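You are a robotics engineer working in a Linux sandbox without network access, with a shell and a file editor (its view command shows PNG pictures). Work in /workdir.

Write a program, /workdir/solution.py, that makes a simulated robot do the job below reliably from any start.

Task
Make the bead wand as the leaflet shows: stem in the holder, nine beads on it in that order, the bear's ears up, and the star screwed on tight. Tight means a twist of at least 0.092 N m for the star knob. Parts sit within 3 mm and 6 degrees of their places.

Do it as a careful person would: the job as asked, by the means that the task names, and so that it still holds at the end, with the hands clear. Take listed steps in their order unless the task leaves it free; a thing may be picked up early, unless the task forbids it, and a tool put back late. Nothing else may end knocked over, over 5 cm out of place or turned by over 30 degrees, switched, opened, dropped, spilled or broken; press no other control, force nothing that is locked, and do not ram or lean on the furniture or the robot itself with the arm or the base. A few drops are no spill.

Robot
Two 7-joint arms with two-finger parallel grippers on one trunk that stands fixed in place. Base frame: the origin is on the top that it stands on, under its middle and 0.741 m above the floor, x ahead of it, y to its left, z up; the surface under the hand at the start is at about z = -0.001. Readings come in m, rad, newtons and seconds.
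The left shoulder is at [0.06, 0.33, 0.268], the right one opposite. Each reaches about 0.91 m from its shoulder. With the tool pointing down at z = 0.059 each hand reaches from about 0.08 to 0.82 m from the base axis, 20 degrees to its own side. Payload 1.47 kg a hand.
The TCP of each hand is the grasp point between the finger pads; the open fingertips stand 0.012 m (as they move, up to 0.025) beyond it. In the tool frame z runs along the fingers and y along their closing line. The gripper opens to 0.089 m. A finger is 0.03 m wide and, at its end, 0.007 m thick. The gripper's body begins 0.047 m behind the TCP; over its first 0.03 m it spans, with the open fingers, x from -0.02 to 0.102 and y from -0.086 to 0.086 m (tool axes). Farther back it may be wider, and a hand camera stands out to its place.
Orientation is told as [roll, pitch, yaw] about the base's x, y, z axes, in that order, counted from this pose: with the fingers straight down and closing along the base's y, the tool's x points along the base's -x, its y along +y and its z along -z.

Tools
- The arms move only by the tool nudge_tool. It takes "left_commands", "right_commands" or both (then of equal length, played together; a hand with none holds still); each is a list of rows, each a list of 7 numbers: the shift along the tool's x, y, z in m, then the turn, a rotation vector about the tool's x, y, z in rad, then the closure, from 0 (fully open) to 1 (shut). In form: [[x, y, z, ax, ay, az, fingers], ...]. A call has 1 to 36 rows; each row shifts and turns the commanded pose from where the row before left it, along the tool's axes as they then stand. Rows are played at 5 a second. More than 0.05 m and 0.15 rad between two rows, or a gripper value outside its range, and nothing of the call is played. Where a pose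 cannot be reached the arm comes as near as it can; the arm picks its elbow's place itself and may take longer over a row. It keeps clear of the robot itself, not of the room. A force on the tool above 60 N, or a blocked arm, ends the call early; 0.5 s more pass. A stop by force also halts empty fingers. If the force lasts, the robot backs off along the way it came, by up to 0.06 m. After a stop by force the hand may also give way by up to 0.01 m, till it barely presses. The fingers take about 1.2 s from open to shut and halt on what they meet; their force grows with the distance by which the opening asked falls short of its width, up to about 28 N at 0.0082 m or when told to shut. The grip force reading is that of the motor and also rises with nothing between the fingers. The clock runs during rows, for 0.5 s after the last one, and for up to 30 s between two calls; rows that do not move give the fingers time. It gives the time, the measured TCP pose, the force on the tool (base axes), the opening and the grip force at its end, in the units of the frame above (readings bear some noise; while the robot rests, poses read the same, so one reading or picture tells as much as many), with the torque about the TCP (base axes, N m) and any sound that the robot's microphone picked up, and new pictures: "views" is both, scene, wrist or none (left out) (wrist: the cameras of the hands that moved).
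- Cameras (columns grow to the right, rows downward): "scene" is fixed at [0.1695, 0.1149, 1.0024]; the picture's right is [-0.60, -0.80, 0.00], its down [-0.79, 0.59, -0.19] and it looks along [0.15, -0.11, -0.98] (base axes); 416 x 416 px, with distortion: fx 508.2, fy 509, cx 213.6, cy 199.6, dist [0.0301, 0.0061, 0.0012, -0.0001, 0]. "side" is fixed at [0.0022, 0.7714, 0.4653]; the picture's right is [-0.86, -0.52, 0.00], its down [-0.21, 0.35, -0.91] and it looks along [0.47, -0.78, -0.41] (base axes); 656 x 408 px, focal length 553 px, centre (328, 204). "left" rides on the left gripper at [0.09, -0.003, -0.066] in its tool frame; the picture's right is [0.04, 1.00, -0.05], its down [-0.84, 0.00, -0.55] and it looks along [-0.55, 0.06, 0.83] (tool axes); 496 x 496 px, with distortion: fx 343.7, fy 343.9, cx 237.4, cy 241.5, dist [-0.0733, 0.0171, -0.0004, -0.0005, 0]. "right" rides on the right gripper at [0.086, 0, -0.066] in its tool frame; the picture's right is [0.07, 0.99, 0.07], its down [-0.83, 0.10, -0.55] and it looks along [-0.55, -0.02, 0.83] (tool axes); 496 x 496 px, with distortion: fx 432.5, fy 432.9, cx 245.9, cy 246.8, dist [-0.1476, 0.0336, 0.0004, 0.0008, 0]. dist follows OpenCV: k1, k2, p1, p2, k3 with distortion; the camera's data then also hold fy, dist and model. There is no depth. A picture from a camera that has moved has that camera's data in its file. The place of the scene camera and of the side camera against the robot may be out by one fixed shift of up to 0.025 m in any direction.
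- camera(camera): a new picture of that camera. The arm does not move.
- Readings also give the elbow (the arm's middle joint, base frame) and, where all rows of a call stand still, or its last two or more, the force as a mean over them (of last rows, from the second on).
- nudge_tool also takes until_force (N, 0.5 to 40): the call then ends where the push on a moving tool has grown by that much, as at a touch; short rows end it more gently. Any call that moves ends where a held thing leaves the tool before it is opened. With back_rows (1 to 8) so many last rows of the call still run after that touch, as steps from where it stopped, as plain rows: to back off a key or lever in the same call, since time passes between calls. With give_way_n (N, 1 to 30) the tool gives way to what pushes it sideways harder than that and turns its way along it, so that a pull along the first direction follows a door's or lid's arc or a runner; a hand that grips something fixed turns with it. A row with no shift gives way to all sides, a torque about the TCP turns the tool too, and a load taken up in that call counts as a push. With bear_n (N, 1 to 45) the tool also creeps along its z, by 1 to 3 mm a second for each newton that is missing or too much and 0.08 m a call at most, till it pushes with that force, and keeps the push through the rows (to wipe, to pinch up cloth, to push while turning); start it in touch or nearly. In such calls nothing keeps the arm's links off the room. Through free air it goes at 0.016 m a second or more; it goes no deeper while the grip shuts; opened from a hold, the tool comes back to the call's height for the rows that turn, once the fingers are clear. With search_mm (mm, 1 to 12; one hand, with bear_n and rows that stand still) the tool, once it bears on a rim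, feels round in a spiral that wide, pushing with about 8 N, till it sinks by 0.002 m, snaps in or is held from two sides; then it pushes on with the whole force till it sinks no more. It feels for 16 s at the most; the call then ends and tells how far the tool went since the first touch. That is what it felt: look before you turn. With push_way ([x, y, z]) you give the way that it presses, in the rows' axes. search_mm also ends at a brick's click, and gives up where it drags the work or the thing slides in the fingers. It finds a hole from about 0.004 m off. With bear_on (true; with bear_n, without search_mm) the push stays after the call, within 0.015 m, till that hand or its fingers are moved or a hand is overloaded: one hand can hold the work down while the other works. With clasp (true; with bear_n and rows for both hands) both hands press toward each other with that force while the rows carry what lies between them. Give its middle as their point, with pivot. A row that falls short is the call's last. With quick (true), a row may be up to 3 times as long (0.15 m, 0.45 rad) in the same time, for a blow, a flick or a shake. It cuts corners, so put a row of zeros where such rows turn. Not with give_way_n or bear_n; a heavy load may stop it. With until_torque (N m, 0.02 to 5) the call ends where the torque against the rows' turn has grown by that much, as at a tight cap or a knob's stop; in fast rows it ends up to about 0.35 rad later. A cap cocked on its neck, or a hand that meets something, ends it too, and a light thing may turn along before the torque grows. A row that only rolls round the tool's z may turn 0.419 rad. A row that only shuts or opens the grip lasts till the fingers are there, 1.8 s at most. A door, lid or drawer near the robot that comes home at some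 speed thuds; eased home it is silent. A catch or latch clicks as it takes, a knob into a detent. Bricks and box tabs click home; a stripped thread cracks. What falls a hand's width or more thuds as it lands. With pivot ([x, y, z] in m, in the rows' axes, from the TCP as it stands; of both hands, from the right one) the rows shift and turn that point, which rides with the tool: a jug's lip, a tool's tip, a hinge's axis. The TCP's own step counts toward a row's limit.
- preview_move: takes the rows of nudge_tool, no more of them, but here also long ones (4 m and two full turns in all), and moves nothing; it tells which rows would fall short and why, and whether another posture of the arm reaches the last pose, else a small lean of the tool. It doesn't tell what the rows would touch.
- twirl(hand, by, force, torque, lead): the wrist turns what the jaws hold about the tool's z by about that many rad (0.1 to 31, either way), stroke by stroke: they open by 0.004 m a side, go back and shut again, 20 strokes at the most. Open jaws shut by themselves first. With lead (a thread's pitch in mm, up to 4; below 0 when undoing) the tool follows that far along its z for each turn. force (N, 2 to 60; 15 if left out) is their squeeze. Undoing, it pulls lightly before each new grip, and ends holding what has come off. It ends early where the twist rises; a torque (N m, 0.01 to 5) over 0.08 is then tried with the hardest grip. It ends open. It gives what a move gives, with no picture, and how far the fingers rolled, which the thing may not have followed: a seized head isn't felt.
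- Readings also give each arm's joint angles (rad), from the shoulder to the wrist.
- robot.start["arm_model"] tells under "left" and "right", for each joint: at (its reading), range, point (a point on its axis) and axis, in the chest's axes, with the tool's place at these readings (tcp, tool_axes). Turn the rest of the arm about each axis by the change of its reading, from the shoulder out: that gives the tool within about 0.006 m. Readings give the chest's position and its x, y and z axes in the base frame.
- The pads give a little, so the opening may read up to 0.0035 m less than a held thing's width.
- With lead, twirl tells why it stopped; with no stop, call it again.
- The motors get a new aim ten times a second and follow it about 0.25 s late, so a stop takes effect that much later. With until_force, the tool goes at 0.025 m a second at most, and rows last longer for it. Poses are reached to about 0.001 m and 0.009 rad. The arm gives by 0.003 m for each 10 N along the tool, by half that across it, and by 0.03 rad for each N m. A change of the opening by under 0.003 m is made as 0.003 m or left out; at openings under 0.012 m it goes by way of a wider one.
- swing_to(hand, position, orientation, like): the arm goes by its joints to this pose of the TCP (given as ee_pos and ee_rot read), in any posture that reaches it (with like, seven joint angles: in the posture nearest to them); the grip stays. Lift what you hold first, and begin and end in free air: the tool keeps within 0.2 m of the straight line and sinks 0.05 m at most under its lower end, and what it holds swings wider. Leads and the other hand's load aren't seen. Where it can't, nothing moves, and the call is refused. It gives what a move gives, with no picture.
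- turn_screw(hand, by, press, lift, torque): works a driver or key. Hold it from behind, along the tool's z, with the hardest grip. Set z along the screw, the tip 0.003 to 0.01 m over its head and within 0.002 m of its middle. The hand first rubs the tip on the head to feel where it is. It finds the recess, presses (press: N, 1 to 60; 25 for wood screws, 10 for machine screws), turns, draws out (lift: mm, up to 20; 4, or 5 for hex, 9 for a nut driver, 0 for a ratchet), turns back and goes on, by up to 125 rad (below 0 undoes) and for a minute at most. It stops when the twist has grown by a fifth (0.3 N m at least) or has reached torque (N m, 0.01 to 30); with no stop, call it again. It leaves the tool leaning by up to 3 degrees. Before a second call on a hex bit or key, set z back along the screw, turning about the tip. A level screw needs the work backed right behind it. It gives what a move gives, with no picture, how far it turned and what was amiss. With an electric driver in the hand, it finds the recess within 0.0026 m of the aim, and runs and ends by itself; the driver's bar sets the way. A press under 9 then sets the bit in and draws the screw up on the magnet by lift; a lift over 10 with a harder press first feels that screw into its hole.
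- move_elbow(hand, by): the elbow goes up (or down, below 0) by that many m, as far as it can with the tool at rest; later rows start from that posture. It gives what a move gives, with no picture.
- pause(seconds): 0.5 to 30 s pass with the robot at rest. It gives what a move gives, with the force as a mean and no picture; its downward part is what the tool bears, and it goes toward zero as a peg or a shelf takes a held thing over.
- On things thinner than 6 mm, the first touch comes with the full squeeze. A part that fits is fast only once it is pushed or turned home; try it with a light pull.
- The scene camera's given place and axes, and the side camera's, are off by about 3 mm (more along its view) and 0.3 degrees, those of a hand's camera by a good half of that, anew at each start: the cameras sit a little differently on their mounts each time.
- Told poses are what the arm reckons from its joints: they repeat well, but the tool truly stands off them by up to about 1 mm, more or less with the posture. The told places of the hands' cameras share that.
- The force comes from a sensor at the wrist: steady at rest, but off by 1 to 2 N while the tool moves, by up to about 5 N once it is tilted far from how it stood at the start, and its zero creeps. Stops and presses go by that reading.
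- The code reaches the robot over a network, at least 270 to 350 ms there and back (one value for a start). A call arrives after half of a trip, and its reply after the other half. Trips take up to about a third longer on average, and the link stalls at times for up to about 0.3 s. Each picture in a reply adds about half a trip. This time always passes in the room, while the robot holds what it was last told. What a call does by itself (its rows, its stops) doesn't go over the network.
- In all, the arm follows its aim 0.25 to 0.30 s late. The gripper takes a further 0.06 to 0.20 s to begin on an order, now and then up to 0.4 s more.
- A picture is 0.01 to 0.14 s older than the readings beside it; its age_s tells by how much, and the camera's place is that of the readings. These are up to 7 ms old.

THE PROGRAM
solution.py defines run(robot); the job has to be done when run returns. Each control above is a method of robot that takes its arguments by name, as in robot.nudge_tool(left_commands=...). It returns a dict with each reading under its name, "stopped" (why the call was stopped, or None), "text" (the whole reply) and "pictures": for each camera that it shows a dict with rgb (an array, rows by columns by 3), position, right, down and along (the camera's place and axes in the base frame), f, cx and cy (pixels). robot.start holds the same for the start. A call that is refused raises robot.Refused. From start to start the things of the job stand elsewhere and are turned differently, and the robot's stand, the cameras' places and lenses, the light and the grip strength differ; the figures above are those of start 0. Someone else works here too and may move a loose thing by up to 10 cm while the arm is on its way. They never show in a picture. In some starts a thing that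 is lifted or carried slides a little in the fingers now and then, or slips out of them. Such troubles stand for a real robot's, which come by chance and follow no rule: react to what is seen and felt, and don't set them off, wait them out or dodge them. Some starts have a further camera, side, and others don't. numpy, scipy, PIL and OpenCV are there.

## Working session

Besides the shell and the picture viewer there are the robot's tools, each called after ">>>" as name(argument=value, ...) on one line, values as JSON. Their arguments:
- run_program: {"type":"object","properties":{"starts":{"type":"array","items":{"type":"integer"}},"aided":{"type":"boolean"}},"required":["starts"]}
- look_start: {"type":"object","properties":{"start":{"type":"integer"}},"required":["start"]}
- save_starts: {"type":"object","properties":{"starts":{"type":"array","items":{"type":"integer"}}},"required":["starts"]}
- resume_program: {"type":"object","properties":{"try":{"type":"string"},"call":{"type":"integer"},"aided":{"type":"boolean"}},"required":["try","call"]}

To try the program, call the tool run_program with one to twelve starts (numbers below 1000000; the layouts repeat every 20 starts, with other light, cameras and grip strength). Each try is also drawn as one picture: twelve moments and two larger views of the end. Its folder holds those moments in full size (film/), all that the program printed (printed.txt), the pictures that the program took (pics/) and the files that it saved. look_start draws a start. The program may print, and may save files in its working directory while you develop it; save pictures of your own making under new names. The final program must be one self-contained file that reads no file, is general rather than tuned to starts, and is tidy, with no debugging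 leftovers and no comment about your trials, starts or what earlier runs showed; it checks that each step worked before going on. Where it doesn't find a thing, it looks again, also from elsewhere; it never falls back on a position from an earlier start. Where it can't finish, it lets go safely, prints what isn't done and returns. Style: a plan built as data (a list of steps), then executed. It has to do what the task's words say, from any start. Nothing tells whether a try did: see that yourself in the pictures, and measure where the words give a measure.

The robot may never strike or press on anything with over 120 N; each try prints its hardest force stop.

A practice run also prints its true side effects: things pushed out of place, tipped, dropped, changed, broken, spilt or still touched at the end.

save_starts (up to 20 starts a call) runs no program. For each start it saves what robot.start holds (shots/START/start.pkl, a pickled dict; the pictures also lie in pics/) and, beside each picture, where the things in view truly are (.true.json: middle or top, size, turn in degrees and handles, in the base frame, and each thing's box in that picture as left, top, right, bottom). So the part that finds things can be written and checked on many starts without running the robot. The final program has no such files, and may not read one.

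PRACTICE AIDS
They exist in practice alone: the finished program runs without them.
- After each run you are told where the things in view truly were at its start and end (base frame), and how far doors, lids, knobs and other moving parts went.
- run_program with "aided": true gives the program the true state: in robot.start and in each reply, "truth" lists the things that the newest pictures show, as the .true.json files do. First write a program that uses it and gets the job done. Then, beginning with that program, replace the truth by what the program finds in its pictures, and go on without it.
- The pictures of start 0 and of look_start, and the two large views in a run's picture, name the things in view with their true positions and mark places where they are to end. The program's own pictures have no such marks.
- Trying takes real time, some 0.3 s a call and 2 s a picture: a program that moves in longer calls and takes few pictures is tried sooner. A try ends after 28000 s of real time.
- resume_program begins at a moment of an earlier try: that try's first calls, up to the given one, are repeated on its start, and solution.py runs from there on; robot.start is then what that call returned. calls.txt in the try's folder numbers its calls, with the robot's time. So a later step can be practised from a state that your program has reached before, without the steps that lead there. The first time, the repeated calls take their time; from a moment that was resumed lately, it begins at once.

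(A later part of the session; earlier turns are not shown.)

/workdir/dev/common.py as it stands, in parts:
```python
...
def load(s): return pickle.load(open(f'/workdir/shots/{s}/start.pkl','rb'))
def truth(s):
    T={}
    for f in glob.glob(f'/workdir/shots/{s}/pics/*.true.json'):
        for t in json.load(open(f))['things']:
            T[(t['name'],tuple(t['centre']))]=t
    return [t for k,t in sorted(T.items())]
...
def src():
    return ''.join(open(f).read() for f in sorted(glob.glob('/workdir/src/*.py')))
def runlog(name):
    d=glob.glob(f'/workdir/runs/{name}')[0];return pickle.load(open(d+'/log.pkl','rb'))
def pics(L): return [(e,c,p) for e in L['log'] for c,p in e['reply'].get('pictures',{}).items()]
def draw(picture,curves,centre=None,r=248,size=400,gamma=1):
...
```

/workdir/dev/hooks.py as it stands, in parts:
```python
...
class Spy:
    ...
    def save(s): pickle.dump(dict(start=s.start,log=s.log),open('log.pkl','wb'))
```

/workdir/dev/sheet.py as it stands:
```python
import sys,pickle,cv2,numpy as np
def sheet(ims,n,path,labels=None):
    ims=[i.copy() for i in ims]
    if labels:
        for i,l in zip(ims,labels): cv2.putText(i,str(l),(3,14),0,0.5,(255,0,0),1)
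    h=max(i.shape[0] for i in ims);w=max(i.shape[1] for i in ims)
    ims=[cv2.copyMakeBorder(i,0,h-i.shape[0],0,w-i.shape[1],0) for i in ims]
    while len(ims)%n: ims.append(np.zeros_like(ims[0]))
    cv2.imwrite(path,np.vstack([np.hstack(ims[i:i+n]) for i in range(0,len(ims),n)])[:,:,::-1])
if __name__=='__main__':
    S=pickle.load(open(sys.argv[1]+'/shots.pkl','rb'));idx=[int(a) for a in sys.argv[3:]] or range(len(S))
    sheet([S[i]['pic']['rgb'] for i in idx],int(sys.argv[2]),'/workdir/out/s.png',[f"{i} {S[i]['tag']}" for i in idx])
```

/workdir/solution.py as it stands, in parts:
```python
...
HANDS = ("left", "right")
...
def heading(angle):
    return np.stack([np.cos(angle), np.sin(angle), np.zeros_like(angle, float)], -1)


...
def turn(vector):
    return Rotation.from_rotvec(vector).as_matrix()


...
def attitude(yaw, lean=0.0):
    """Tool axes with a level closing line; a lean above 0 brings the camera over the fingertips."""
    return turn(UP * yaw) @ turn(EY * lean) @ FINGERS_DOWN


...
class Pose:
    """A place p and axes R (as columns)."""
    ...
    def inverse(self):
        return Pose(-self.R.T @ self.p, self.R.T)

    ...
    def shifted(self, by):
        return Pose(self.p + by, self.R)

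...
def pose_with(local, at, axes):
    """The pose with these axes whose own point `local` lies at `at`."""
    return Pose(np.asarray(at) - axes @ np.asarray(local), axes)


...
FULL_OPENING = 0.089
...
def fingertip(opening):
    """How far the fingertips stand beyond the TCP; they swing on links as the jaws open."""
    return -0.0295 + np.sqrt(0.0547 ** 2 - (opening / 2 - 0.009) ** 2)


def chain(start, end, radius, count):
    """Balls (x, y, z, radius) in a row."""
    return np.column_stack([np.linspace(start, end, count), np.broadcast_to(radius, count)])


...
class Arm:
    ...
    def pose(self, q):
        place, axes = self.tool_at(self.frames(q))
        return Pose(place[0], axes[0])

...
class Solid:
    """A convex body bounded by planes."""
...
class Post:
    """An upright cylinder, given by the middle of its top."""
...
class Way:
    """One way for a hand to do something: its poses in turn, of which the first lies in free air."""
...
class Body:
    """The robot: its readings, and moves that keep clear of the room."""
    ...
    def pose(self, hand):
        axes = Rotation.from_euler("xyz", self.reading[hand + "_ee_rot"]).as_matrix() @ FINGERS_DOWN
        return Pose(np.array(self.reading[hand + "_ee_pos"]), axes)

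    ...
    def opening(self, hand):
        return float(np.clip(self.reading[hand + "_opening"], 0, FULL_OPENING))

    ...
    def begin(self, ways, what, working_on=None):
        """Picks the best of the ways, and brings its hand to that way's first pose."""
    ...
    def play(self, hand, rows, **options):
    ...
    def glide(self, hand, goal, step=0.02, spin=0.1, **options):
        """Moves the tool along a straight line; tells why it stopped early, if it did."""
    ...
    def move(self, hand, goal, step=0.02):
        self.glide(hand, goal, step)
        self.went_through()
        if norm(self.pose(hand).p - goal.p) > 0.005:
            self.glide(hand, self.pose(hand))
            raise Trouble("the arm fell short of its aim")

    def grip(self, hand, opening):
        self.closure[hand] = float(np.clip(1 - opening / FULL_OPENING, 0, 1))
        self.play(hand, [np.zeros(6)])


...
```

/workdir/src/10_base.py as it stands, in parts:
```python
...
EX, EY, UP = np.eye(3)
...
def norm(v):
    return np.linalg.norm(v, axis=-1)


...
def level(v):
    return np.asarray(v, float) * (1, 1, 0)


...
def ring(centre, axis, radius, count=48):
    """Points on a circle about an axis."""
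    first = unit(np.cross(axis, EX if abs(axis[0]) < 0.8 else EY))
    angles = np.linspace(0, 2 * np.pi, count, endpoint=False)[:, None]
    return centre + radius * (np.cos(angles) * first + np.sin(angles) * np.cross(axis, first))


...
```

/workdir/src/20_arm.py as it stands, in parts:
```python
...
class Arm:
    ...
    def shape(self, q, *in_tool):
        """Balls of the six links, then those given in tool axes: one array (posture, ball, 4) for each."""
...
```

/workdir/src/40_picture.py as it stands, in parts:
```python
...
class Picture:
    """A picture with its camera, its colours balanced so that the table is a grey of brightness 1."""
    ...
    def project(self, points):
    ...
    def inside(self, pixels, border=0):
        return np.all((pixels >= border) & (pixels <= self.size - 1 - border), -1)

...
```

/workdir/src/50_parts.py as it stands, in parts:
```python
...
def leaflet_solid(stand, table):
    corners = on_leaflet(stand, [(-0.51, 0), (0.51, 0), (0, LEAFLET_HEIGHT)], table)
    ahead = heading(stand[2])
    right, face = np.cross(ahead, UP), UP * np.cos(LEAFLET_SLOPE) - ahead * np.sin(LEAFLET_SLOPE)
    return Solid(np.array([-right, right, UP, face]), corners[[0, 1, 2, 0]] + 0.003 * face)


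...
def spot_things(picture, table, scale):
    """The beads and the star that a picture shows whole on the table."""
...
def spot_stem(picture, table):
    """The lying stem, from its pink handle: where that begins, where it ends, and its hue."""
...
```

```bash
cd /workdir/dev && cat > t2.py <<'EOF'
from common import *
import time,sys
exec(src())
ims=[]
for s in (5,10,17,18):
    L=runlog(f'005_start{s}');T=truth(s)
    table=[t for t in T if 'ring' in t['name']][0]['foot_top_z'][0]
    sc=[t for t in T if 'stem' in t['name']][0]['size'][2]/.2
    print('start',s,table,sc)
    for e,c,p in pics(L):
        P=Picture(p)
        t0=time.process_time()
        th=spot_things(P,table,sc);st=spot_stem(P,table)
        dt=time.process_time()-t0
        out=[]
        for t in th:
            b=min(T,key=lambda u:norm(np.array(u['centre'])-t.place));d=norm(level(np.array(b['centre'])-t.place))
            ok=(t.kind in b['name'] or t.kind=='brown' and 'bear' in b['name']) and d<.012
            out.append(f"{t.kind}:{d*1e3:.0f}"+('' if ok else f'!!{b["name"]}'))
        miss=[u['name'] for u in T if ('bead' in u['name'] or 'star' in u['name']) and P.inside(P.project(np.array(u['centre'])),15) and not any(norm(level(np.array(u['centre'])-t.place))<.012 for t in th)]
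        print(' ',e['n'],c,f'{dt:.2f}',' '.join(out),'MISS',miss,'stem',None if st is None else (st[0].round(3),st[1].round(3)))
        ims.append(draw(P,[P.project(ring(t.place,UP,.016)) for t in th],size=330))
sheet(ims[:14],5,'/workdir/out/a.png');sheet(ims[14:],5,'/workdir/out/b.png')
EOF
python t2.py
```

```text
start 5 -0.007 1.045
  2 right 0.08 star:3 orange:1 white:2 pink:1 purple:82!!wand leaflet white:2 MISS ['pink round bead'] stem (array([ 0.489, -0.105,  0.01 ]), array([ 0.533, -0.077,  0.01 ]))
  4 left 0.08 brown:1 green:1 red:0 pink:2 white:54!!bear head bead MISS [] stem (array([0.402, 0.295, 0.01 ]), array([0.398, 0.232, 0.01 ]))
  6 left 0.09 star:1 star:90!!pink round bead brown:1 blue:1 white:1 red:1 purple:1 pink:1 green:1 white:158!!bear head bead MISS [] stem (array([0.401, 0.295, 0.01 ]), array([0.397, 0.233, 0.01 ]))
  8 left 0.08 blue:1 white:37!!bear head bead red:0 purple:1 green:0 pink:1 white:2 white:27!!bear head bead MISS [] stem (array([0.402, 0.287, 0.01 ]), array([0.397, 0.233, 0.01 ]))
  10 left 0.08 red:1 green:1 orange:7!!bear head bead MISS [] stem (array([0.402, 0.295, 0.01 ]), array([0.398, 0.231, 0.01 ]))
  12 right 0.08 orange:1 yellow:1 white:193!!yellow cube bead brown:30!!wand stem blue:1 white:2 red:2 purple:1 green:1 blue:211!!blue cube bead MISS ['bear head bead', 'star knob'] stem None
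  14 right 0.08 star:3 star:84!!pink round bead orange:2 white:2 brown:184!!wand leaflet purple:148!!wand leaflet pink:2 pink:1 yellow:153!!wand leaflet white:239!!pink round bead pink:162!!wand leaflet MISS [] stem None
start 10 -0.002 1.13
  2 right 0.08 star:3 orange:4 pink:4 white:4 purple:4 green:4 white:3 MISS [] stem (array([ 0.549, -0.126,  0.015]), array([ 0.604, -0.105,  0.015]))
  4 left 0.08 brown:2 yellow:3 red:2 blue:5 pink:2 white:73!!bear head bead white:96!!wand leaflet MISS [] stem (array([0.441, 0.308, 0.015]), array([0.437, 0.239, 0.015]))
  6 left 0.09 star:3 star:30!!wand leaflet brown:1 orange:4 yellow:1 green:3 red:0 purple:4 pink:1 blue:2 pink:228!!wand leaflet white:2 yellow:206!!wand leaflet purple:189!!wand leaflet MISS [] stem (array([0.442, 0.308, 0.015]), array([0.436, 0.239, 0.015]))
  8 left 0.08 star:5 brown:2 yellow:1 blue:3 green:3 red:2 pink:2 pink:62!!wand stem purple:4 MISS ['white ring bead'] stem None
  10 left 0.08 yellow:2 red:2 pink:3 white:390!!yellow cube bead MISS [] stem (array([0.439, 0.307, 0.015]), array([0.435, 0.238, 0.015]))
  12 right 0.08 star:3 orange:4 green:3 pink:4 blue:3 purple:4 white:5 white:8 MISS [] stem None
  14 right 0.08 star:3 star:30!!wand leaflet orange:4 green:3 pink:4 purple:4 blue:3 white:3 pink:207!!wand leaflet white:7 yellow:188!!wand leaflet purple:174!!wand leaflet MISS [] stem (array([ 0.546, -0.143,  0.015]), array([ 0.603, -0.15 ,  0.015]))
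start 17 -0.005 1.125
  2 right 0.08 orange:135!!green round bead green:2 pink:104!!wand leaflet yellow:105!!wand leaflet purple:111!!wand leaflet white:3 MISS ['star knob'] stem None
  5 left 0.08 white:2 pink:1 blue:307!!pink round bead MISS [] stem (array([0.4  , 0.164, 0.012]), array([0.385, 0.096, 0.012]))
  7 left 0.09 star:132!!wand stem brown:1 yellow:2 blue:2 red:2 white:3 MISS ['pink round bead'] stem (array([0.399, 0.163, 0.012]), array([0.384, 0.097, 0.012]))
  9 left 0.08 brown:3 yellow:2 red:2 blue:3 pink:3 pink:2 white:3 MISS [] stem (array([0.4  , 0.165, 0.012]), array([0.384, 0.099, 0.012]))
  11 left 0.08 pink:3 white:2 white:349!!pink round bead MISS [] stem None
  13 right 0.08 brown:30!!wand stem brown:2 orange:136!!green round bead yellow:3 blue:2 purple:2 pink:2 green:2 red:2 white:4 white:28!!red cube bead MISS [] stem None
  15 right 0.08 star:40!!wand leaflet brown:2 yellow:3 green:2 blue:2 yellow:222!!white ring bead white:3 purple:196!!white ring bead white:109!!wand stem white:179!!white ring bead MISS [] stem None
start 18 -0.009 1.155
  2 right 0.08 star:1 yellow:3 orange:2 pink:1 purple:151!!wand leaflet white:2 white:1 white:197!!white ring bead MISS [] stem None
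  4 left 0.08 red:1 blue:1 green:1 pink:1 white:82!!wand stem white:353!!white lidded tub white:146!!white lidded tub MISS [] stem (array([0.391, 0.151, 0.008]), array([0.379, 0.081, 0.008]))
  6 left 0.09 star:2 star:52!!wand leaflet red:1 green:1 white:114!!wand leaflet white:1 white:3 pink:2 MISS [] stem (array([0.392, 0.153, 0.008]), array([0.379, 0.085, 0.008]))
  8 left 0.08 blue:0 red:1 purple:1 green:1 pink:3 white:26!!green round bead MISS ['star knob', 'white ring bead'] stem (array([0.393, 0.152, 0.008]), array([0.38 , 0.084, 0.008]))
  10 left 0.08 blue:1 pink:0 white:308!!blue cube bead white:206!!white lidded tub MISS [] stem None
  12 right 0.08 star:2 brown:3 red:1 orange:4 purple:3 pink:3 green:1 white:2 white:5 white:112!!white ring bead MISS [] stem None
  14 right 0.09 star:2 star:50!!wand leaflet green:2 yellow:269!!white ring bead purple:240!!white ring bead white:3 white:145!!wand leaflet white:5 white:220!!white ring bead MISS [] stem (array([ 0.423, -0.27 ,  0.008]), array([ 0.467, -0.3  ,  0.008]))
```

View /workdir/out/a.png

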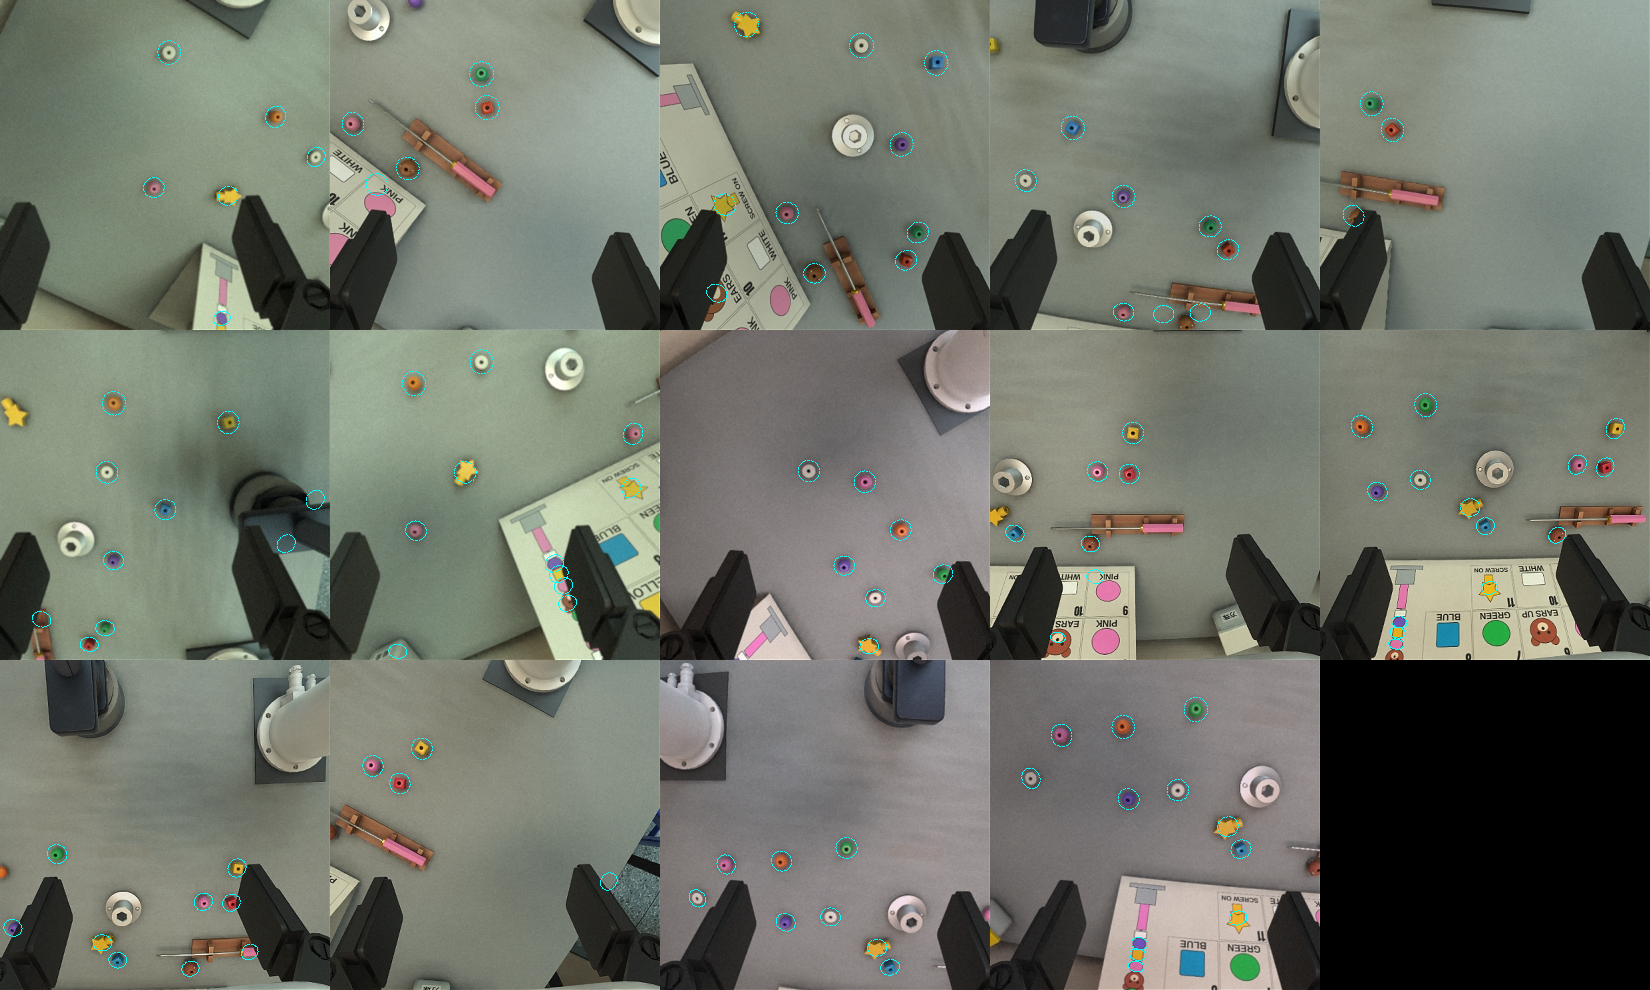

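```bash
cd /workdir/dev && python sheet.py ../runs/003_start0 3 1 2 3 4 5 6
```

```text
(no output)
```

View /workdir/out/s.png

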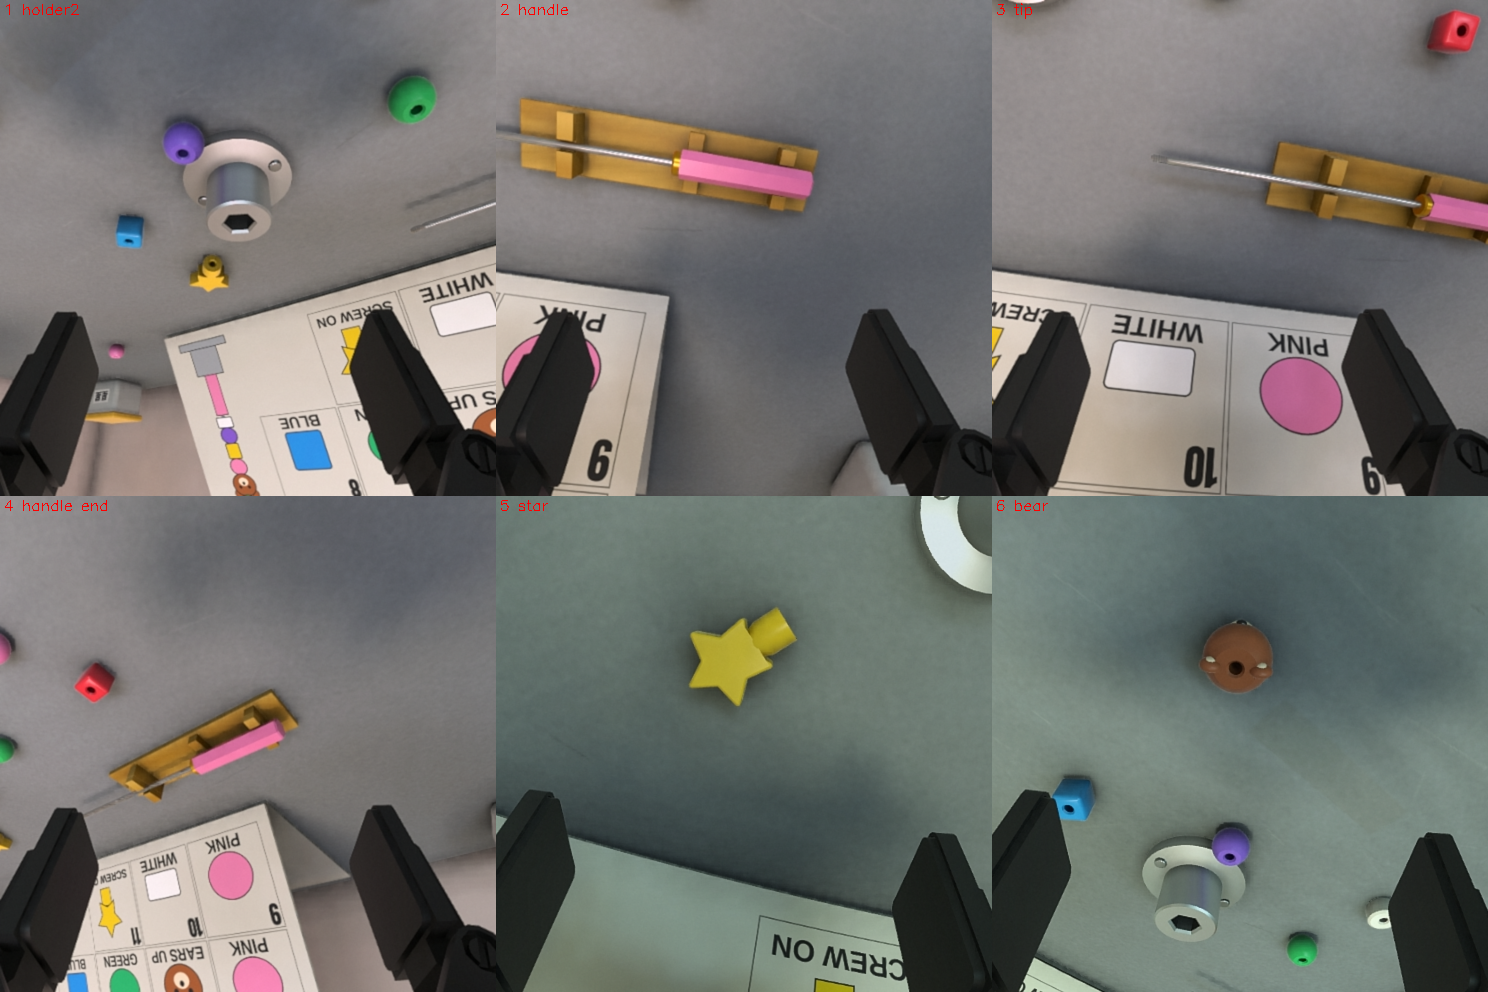

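```bash
cd /workdir && cat > dev/ex4.py <<'EOF'
def setup0(robot):
    b=Body(robot);b.room.table=-.001
    a=np.radians(-9);st=np.r_[(np.array([.629,.007,0])-heading(a)*.098)[:2],a,.427]
    b.room.large['leaf']=leaflet_solid(st,-.001)
    H=np.array([.3694,.0486,.031]);fr=Pose(H,turn(UP*np.radians(-5)))
    b.room.large['ahead']=Solid(np.array([-fr.R[:,0]]),np.array([fr.out([.37,0,0])]))
    b.room.large['right']=Solid(np.array([fr.R[:,1]]),np.array([fr.out([0,-.58,0])]))
    b.room.small['holder']=Post(H,.016)
    for h in HANDS:
        b.closure[h]=1-b.opening(h)/FULL_OPENING if b.reading[h+'_grasp_force']<5 else 1.
    return b,H
def show(robot,b,h,names,tag,cams=None):
    robot.tag=tag
    for c in cams or [h]: robot.camera(camera=c)
    print(tag,b.pose(h).p,'open',b.opening(h),b.reading[h+'_grasp_force'],'F',b.reading[h+'_ft_force'],b.reading[h+'_wrist_torque'])
    for t in robot.truth:
        if any(n in t['name'] for n in names): print('     ',t['name'],t['centre'],t['yaw'],t['tilt'],t['foot_top_z'])
def run(robot):
    robot=Spy(robot)
    try:
        b,H=setup0(robot)
        along=heading(np.radians(-95));end=np.array([.48,.205,.0165])-along*.104
        lean=-np.radians(25);R=attitude(np.radians(85),lean);tip=fingertip(.014)
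        corner=np.array([.0125,0,tip-.0035])
        g=pose_with(corner,end+along*.046-UP*.005,R)
        w=b.begin([Way('left',[g.shifted(UP*.06),g],.035)],'stem',())
        b.move('left',g);show(robot,b,'left',['stem'],'at stem')
        b.grip('left',0);show(robot,b,'left',['stem'],'gripped')
        b.move('left',g.shifted(UP*.1));show(robot,b,'left',['stem'],'lifted')
        S=Pose(end,np.column_stack([np.cross(along,UP),np.cross(along,np.cross(along,UP)),along]));hold=g.inverse()@S
        b.load['left']=chain(hold.p,hold.out(UP*.208),.006,20)
        ways=[]
        for k in range(6):
            P=Pose(H,turn(UP*np.radians(-5+60*k)))@hold.inverse()
            ways.append(Way('left',[P.shifted(UP*.04),P.shifted(-UP*.016)],.014,note=k))
        w=b.begin(ways,'holder',('holder',));print(w.note,w.cost,w.posture)
        P=w.poses[0].shifted(-UP*.04)
        b.move('left',P.shifted(UP*.004));show(robot,b,'left',['stem'],'over',['left','side'])
        b.glide('left',P.shifted(-UP*.018),.003,until_force=5);show(robot,b,'left',['stem'],'in',['left','side'])
        if b.reading['stopped']:
            b.play('left',[np.zeros(6)]*3,bear_n=8,search_mm=4);show(robot,b,'left',['stem'],'searched',['left','side'])
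        b.grip('left',.04);show(robot,b,'left',['stem'],'released',['left','side'])
        b.move('left',b.aim['left'].shifted(UP*.012));b.grip('left',0)
        b.glide('left',b.aim['left'].shifted(-UP*.012),.002,until_force=15);show(robot,b,'left',['stem'],'pushed',['left','side'])
        b.grip('left',.04);b.load['left']=np.zeros((0,4))
        b.move('left',b.aim['left'].shifted(-b.aim['left'].R[:,2]*.08));show(robot,b,'left',['stem'],'back',['left','side'])
    finally: robot.save()
EOF
cat src/*.py dev/hooks.py dev/ex4.py > solution.py
```

```text
(no output)
```

>>> run_program(starts=[0], aided=true)

```text
start 0: the program ran to its end; ended at 45 s after 31 calls; force stops 0; side effects: none; picture: runs/006_start0/film.png
truly, at the start (base frame, m): wand stem middle [0.48, 0.205, 0.016], turned -5.0 degrees; white ring bead middle [0.322, 0.332, 0.004], turned 7.0 degrees; purple round bead middle [0.332, 0.049, 0.006], turned -154.0 degrees; yellow cube bead middle [0.195, -0.117, 0.006], turned 55.0 degrees; pink round bead middle [0.349, 0.225, 0.006], turned 83.0 degrees; bear head bead middle [0.247, -0.003, 0.009], turned -62.0 degrees; green round bead middle [0.383, 0.135, 0.006], turned 154.0 degrees; blue cube bead middle [0.353, -0.028, 0.006], turned -56.0 degrees; pink round bead middle [0.48, -0.261, 0.006], turned 77.0 degrees; white ring bead middle [0.328, 0.15, 0.004], turned -42.0 degrees; star knob middle [0.43, -0.037, 0.005], turned 38.0 degrees; wand leaflet middle [0.629, 0.007, 0.134], turned -99.0 degrees; red cube bead middle [0.402, 0.246, 0.006], turned -98.0 degrees; orange round bead middle [0.258, -0.142, 0.006], turned -139.0 degrees; yellow lidded tub middle [0.595, -0.457, 0.031], turned -106.0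 degrees
truly, at the end (base frame, m): wand stem middle [0.362, -0.029, 0.103], turned -124.0 degrees; white ring bead middle [0.322, 0.332, 0.004], turned 7.0 degrees; purple round bead middle [0.332, 0.049, 0.006], turned -154.0 degrees; yellow cube bead middle [0.195, -0.117, 0.006], turned 55.0 degrees; pink round bead middle [0.349, 0.225, 0.006], turned 83.0 degrees; bear head bead middle [0.247, -0.003, 0.009], turned -62.0 degrees; green round bead middle [0.383, 0.135, 0.006], turned 154.0 degrees; blue cube bead middle [0.347, -0.034, 0.006], turned -54.0 degrees; pink round bead middle [0.48, -0.261, 0.006], turned 77.0 degrees; white ring bead middle [0.328, 0.15, 0.004], turned -42.0 degrees; star knob middle [0.43, -0.037, 0.005], turned 38.0 degrees; red cube bead middle [0.402, 0.246, 0.006], turned -98.0 degrees; orange round bead middle [0.258, -0.142, 0.006], turned -139.0 degrees; wand leaflet middle [0.629, 0.007, 0.134], turned -99.0 degrees; yellow lidded tub middle [0.595, -0.457, 0.031], turned -106.0 degrees
at stem [0.4854 0.2651 0.0363] open 0.0352 0.0 F [-0.2, 0.2, -0.2] [-0.02, -0.01, -0.01]
      wand stem [0.48, 0.205, 0.016] -5.0 90 [0.01, 0.023]
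gripped [0.4881 0.2642 0.0381] open 0.0141 27.9 F [3.3, -0.1, 1.1] [-0.06, -0.11, -0.37]
      wand stem [0.48, 0.204, 0.017] 167.0 92 [0.006, 0.028]
lifted [0.4853 0.2651 0.1365] open 0.0125 28.1 F [-0.1, 0.1, -0.1] [-0.03, 0.01, -0.01]
      wand stem [0.479, 0.205, 0.114] 172.0 91 [0.103, 0.126]
3 1.7297973359206547 [ 1.379   0.2508 -1.1854  2.594   1.5774  1.3386 -2.652 ]
over [0.3711 0.0686 0.0787] open 0.0125 27.5 F [-0.1, 0.1, -0.2] [0.01, -0.01, 0.01]
      wand stem [0.369, 0.046, 0.139] -124.0 2 [0.035, 0.243]
   [14] nudge_tool stopped in row 4 (left hand): the force on the tool changed by as much as was asked; the commanded pose now lies on the row's line, as far along as the tool got
in [0.3706 0.0682 0.0749] open 0.0125 27.8 F [-0.6, 0.0, 0.6] [0.0, 0.02, 0.0]
      wand stem [0.368, 0.046, 0.136] -124.0 2 [0.031, 0.24]
   [17] nudge_tool the left tool went since the first touch: [-0.0081, -0.0755, -0.0247]
searched [ 0.3627 -0.0074  0.0506] open 0.0125 27.8 F [0.0, 0.1, -0.4] [-0.01, 0.01, 0.02]
      wand stem [0.361, -0.029, 0.111] -123.0 1 [0.007, 0.216]
released [ 0.3627 -0.0075  0.0505] open 0.0403 0.0 F [0.1, 0.1, 0.1] [0.01, 0.02, 0.0]
      wand stem [0.36, -0.028, 0.103] -125.0 0 [-0.001, 0.207]
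   [25] nudge_tool stopped in row 5 (left hand): the force on the tool changed by as much as was asked; the commanded pose now lies on the row's line, as far along as the tool got
pushed [ 0.3633 -0.0084  0.062 ] open 0.0125 28.0 F [-0.2, 0.0, 0.8] [-0.01, -0.01, 0.01]
      wand stem [0.362, -0.029, 0.103] -124.0 0 [-0.001, 0.207]
back [0.369  0.0653 0.0945] open 0.0403 0.1 F [0.0, -0.5, -0.4] [-0.02, 0.0, 0.0]
      wand stem [0.362, -0.029, 0.103] -124.0 0 [-0.001, 0.207]
```

```bash
cd /workdir/dev && cat > sh.py <<'EOF'
from common import *
import sys
# sh.py run ncols size [filter: call numbers or tags]
L=runlog(sys.argv[1]);n=int(sys.argv[2]);size=int(sys.argv[3]);sel=sys.argv[4:]
def ok(e):
    if not sel: return True
    for s in sel:
        if '-' in s and s[0].isdigit():
            a,b=s.split('-')
            if int(a)<=e['n']<=int(b): return True
        elif s==str(e['n']) or (not s.isdigit() and s in e['tag']): return True
P=[(e,c,p) for e,c,p in pics(L) if ok(e)]
def fit(im):
    k=size/max(im.shape[:2]);return cv2.resize(im,None,fx=k,fy=k,interpolation=cv2.INTER_AREA)
sheet([fit(p['rgb']) for e,c,p in P],n,'/workdir/out/s.png',[f"{e['n']} {e['tag']}" for e,c,p in P])
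print(len(P))
EOF
python sh.py 006_start0 4 400
```

```text
15
```

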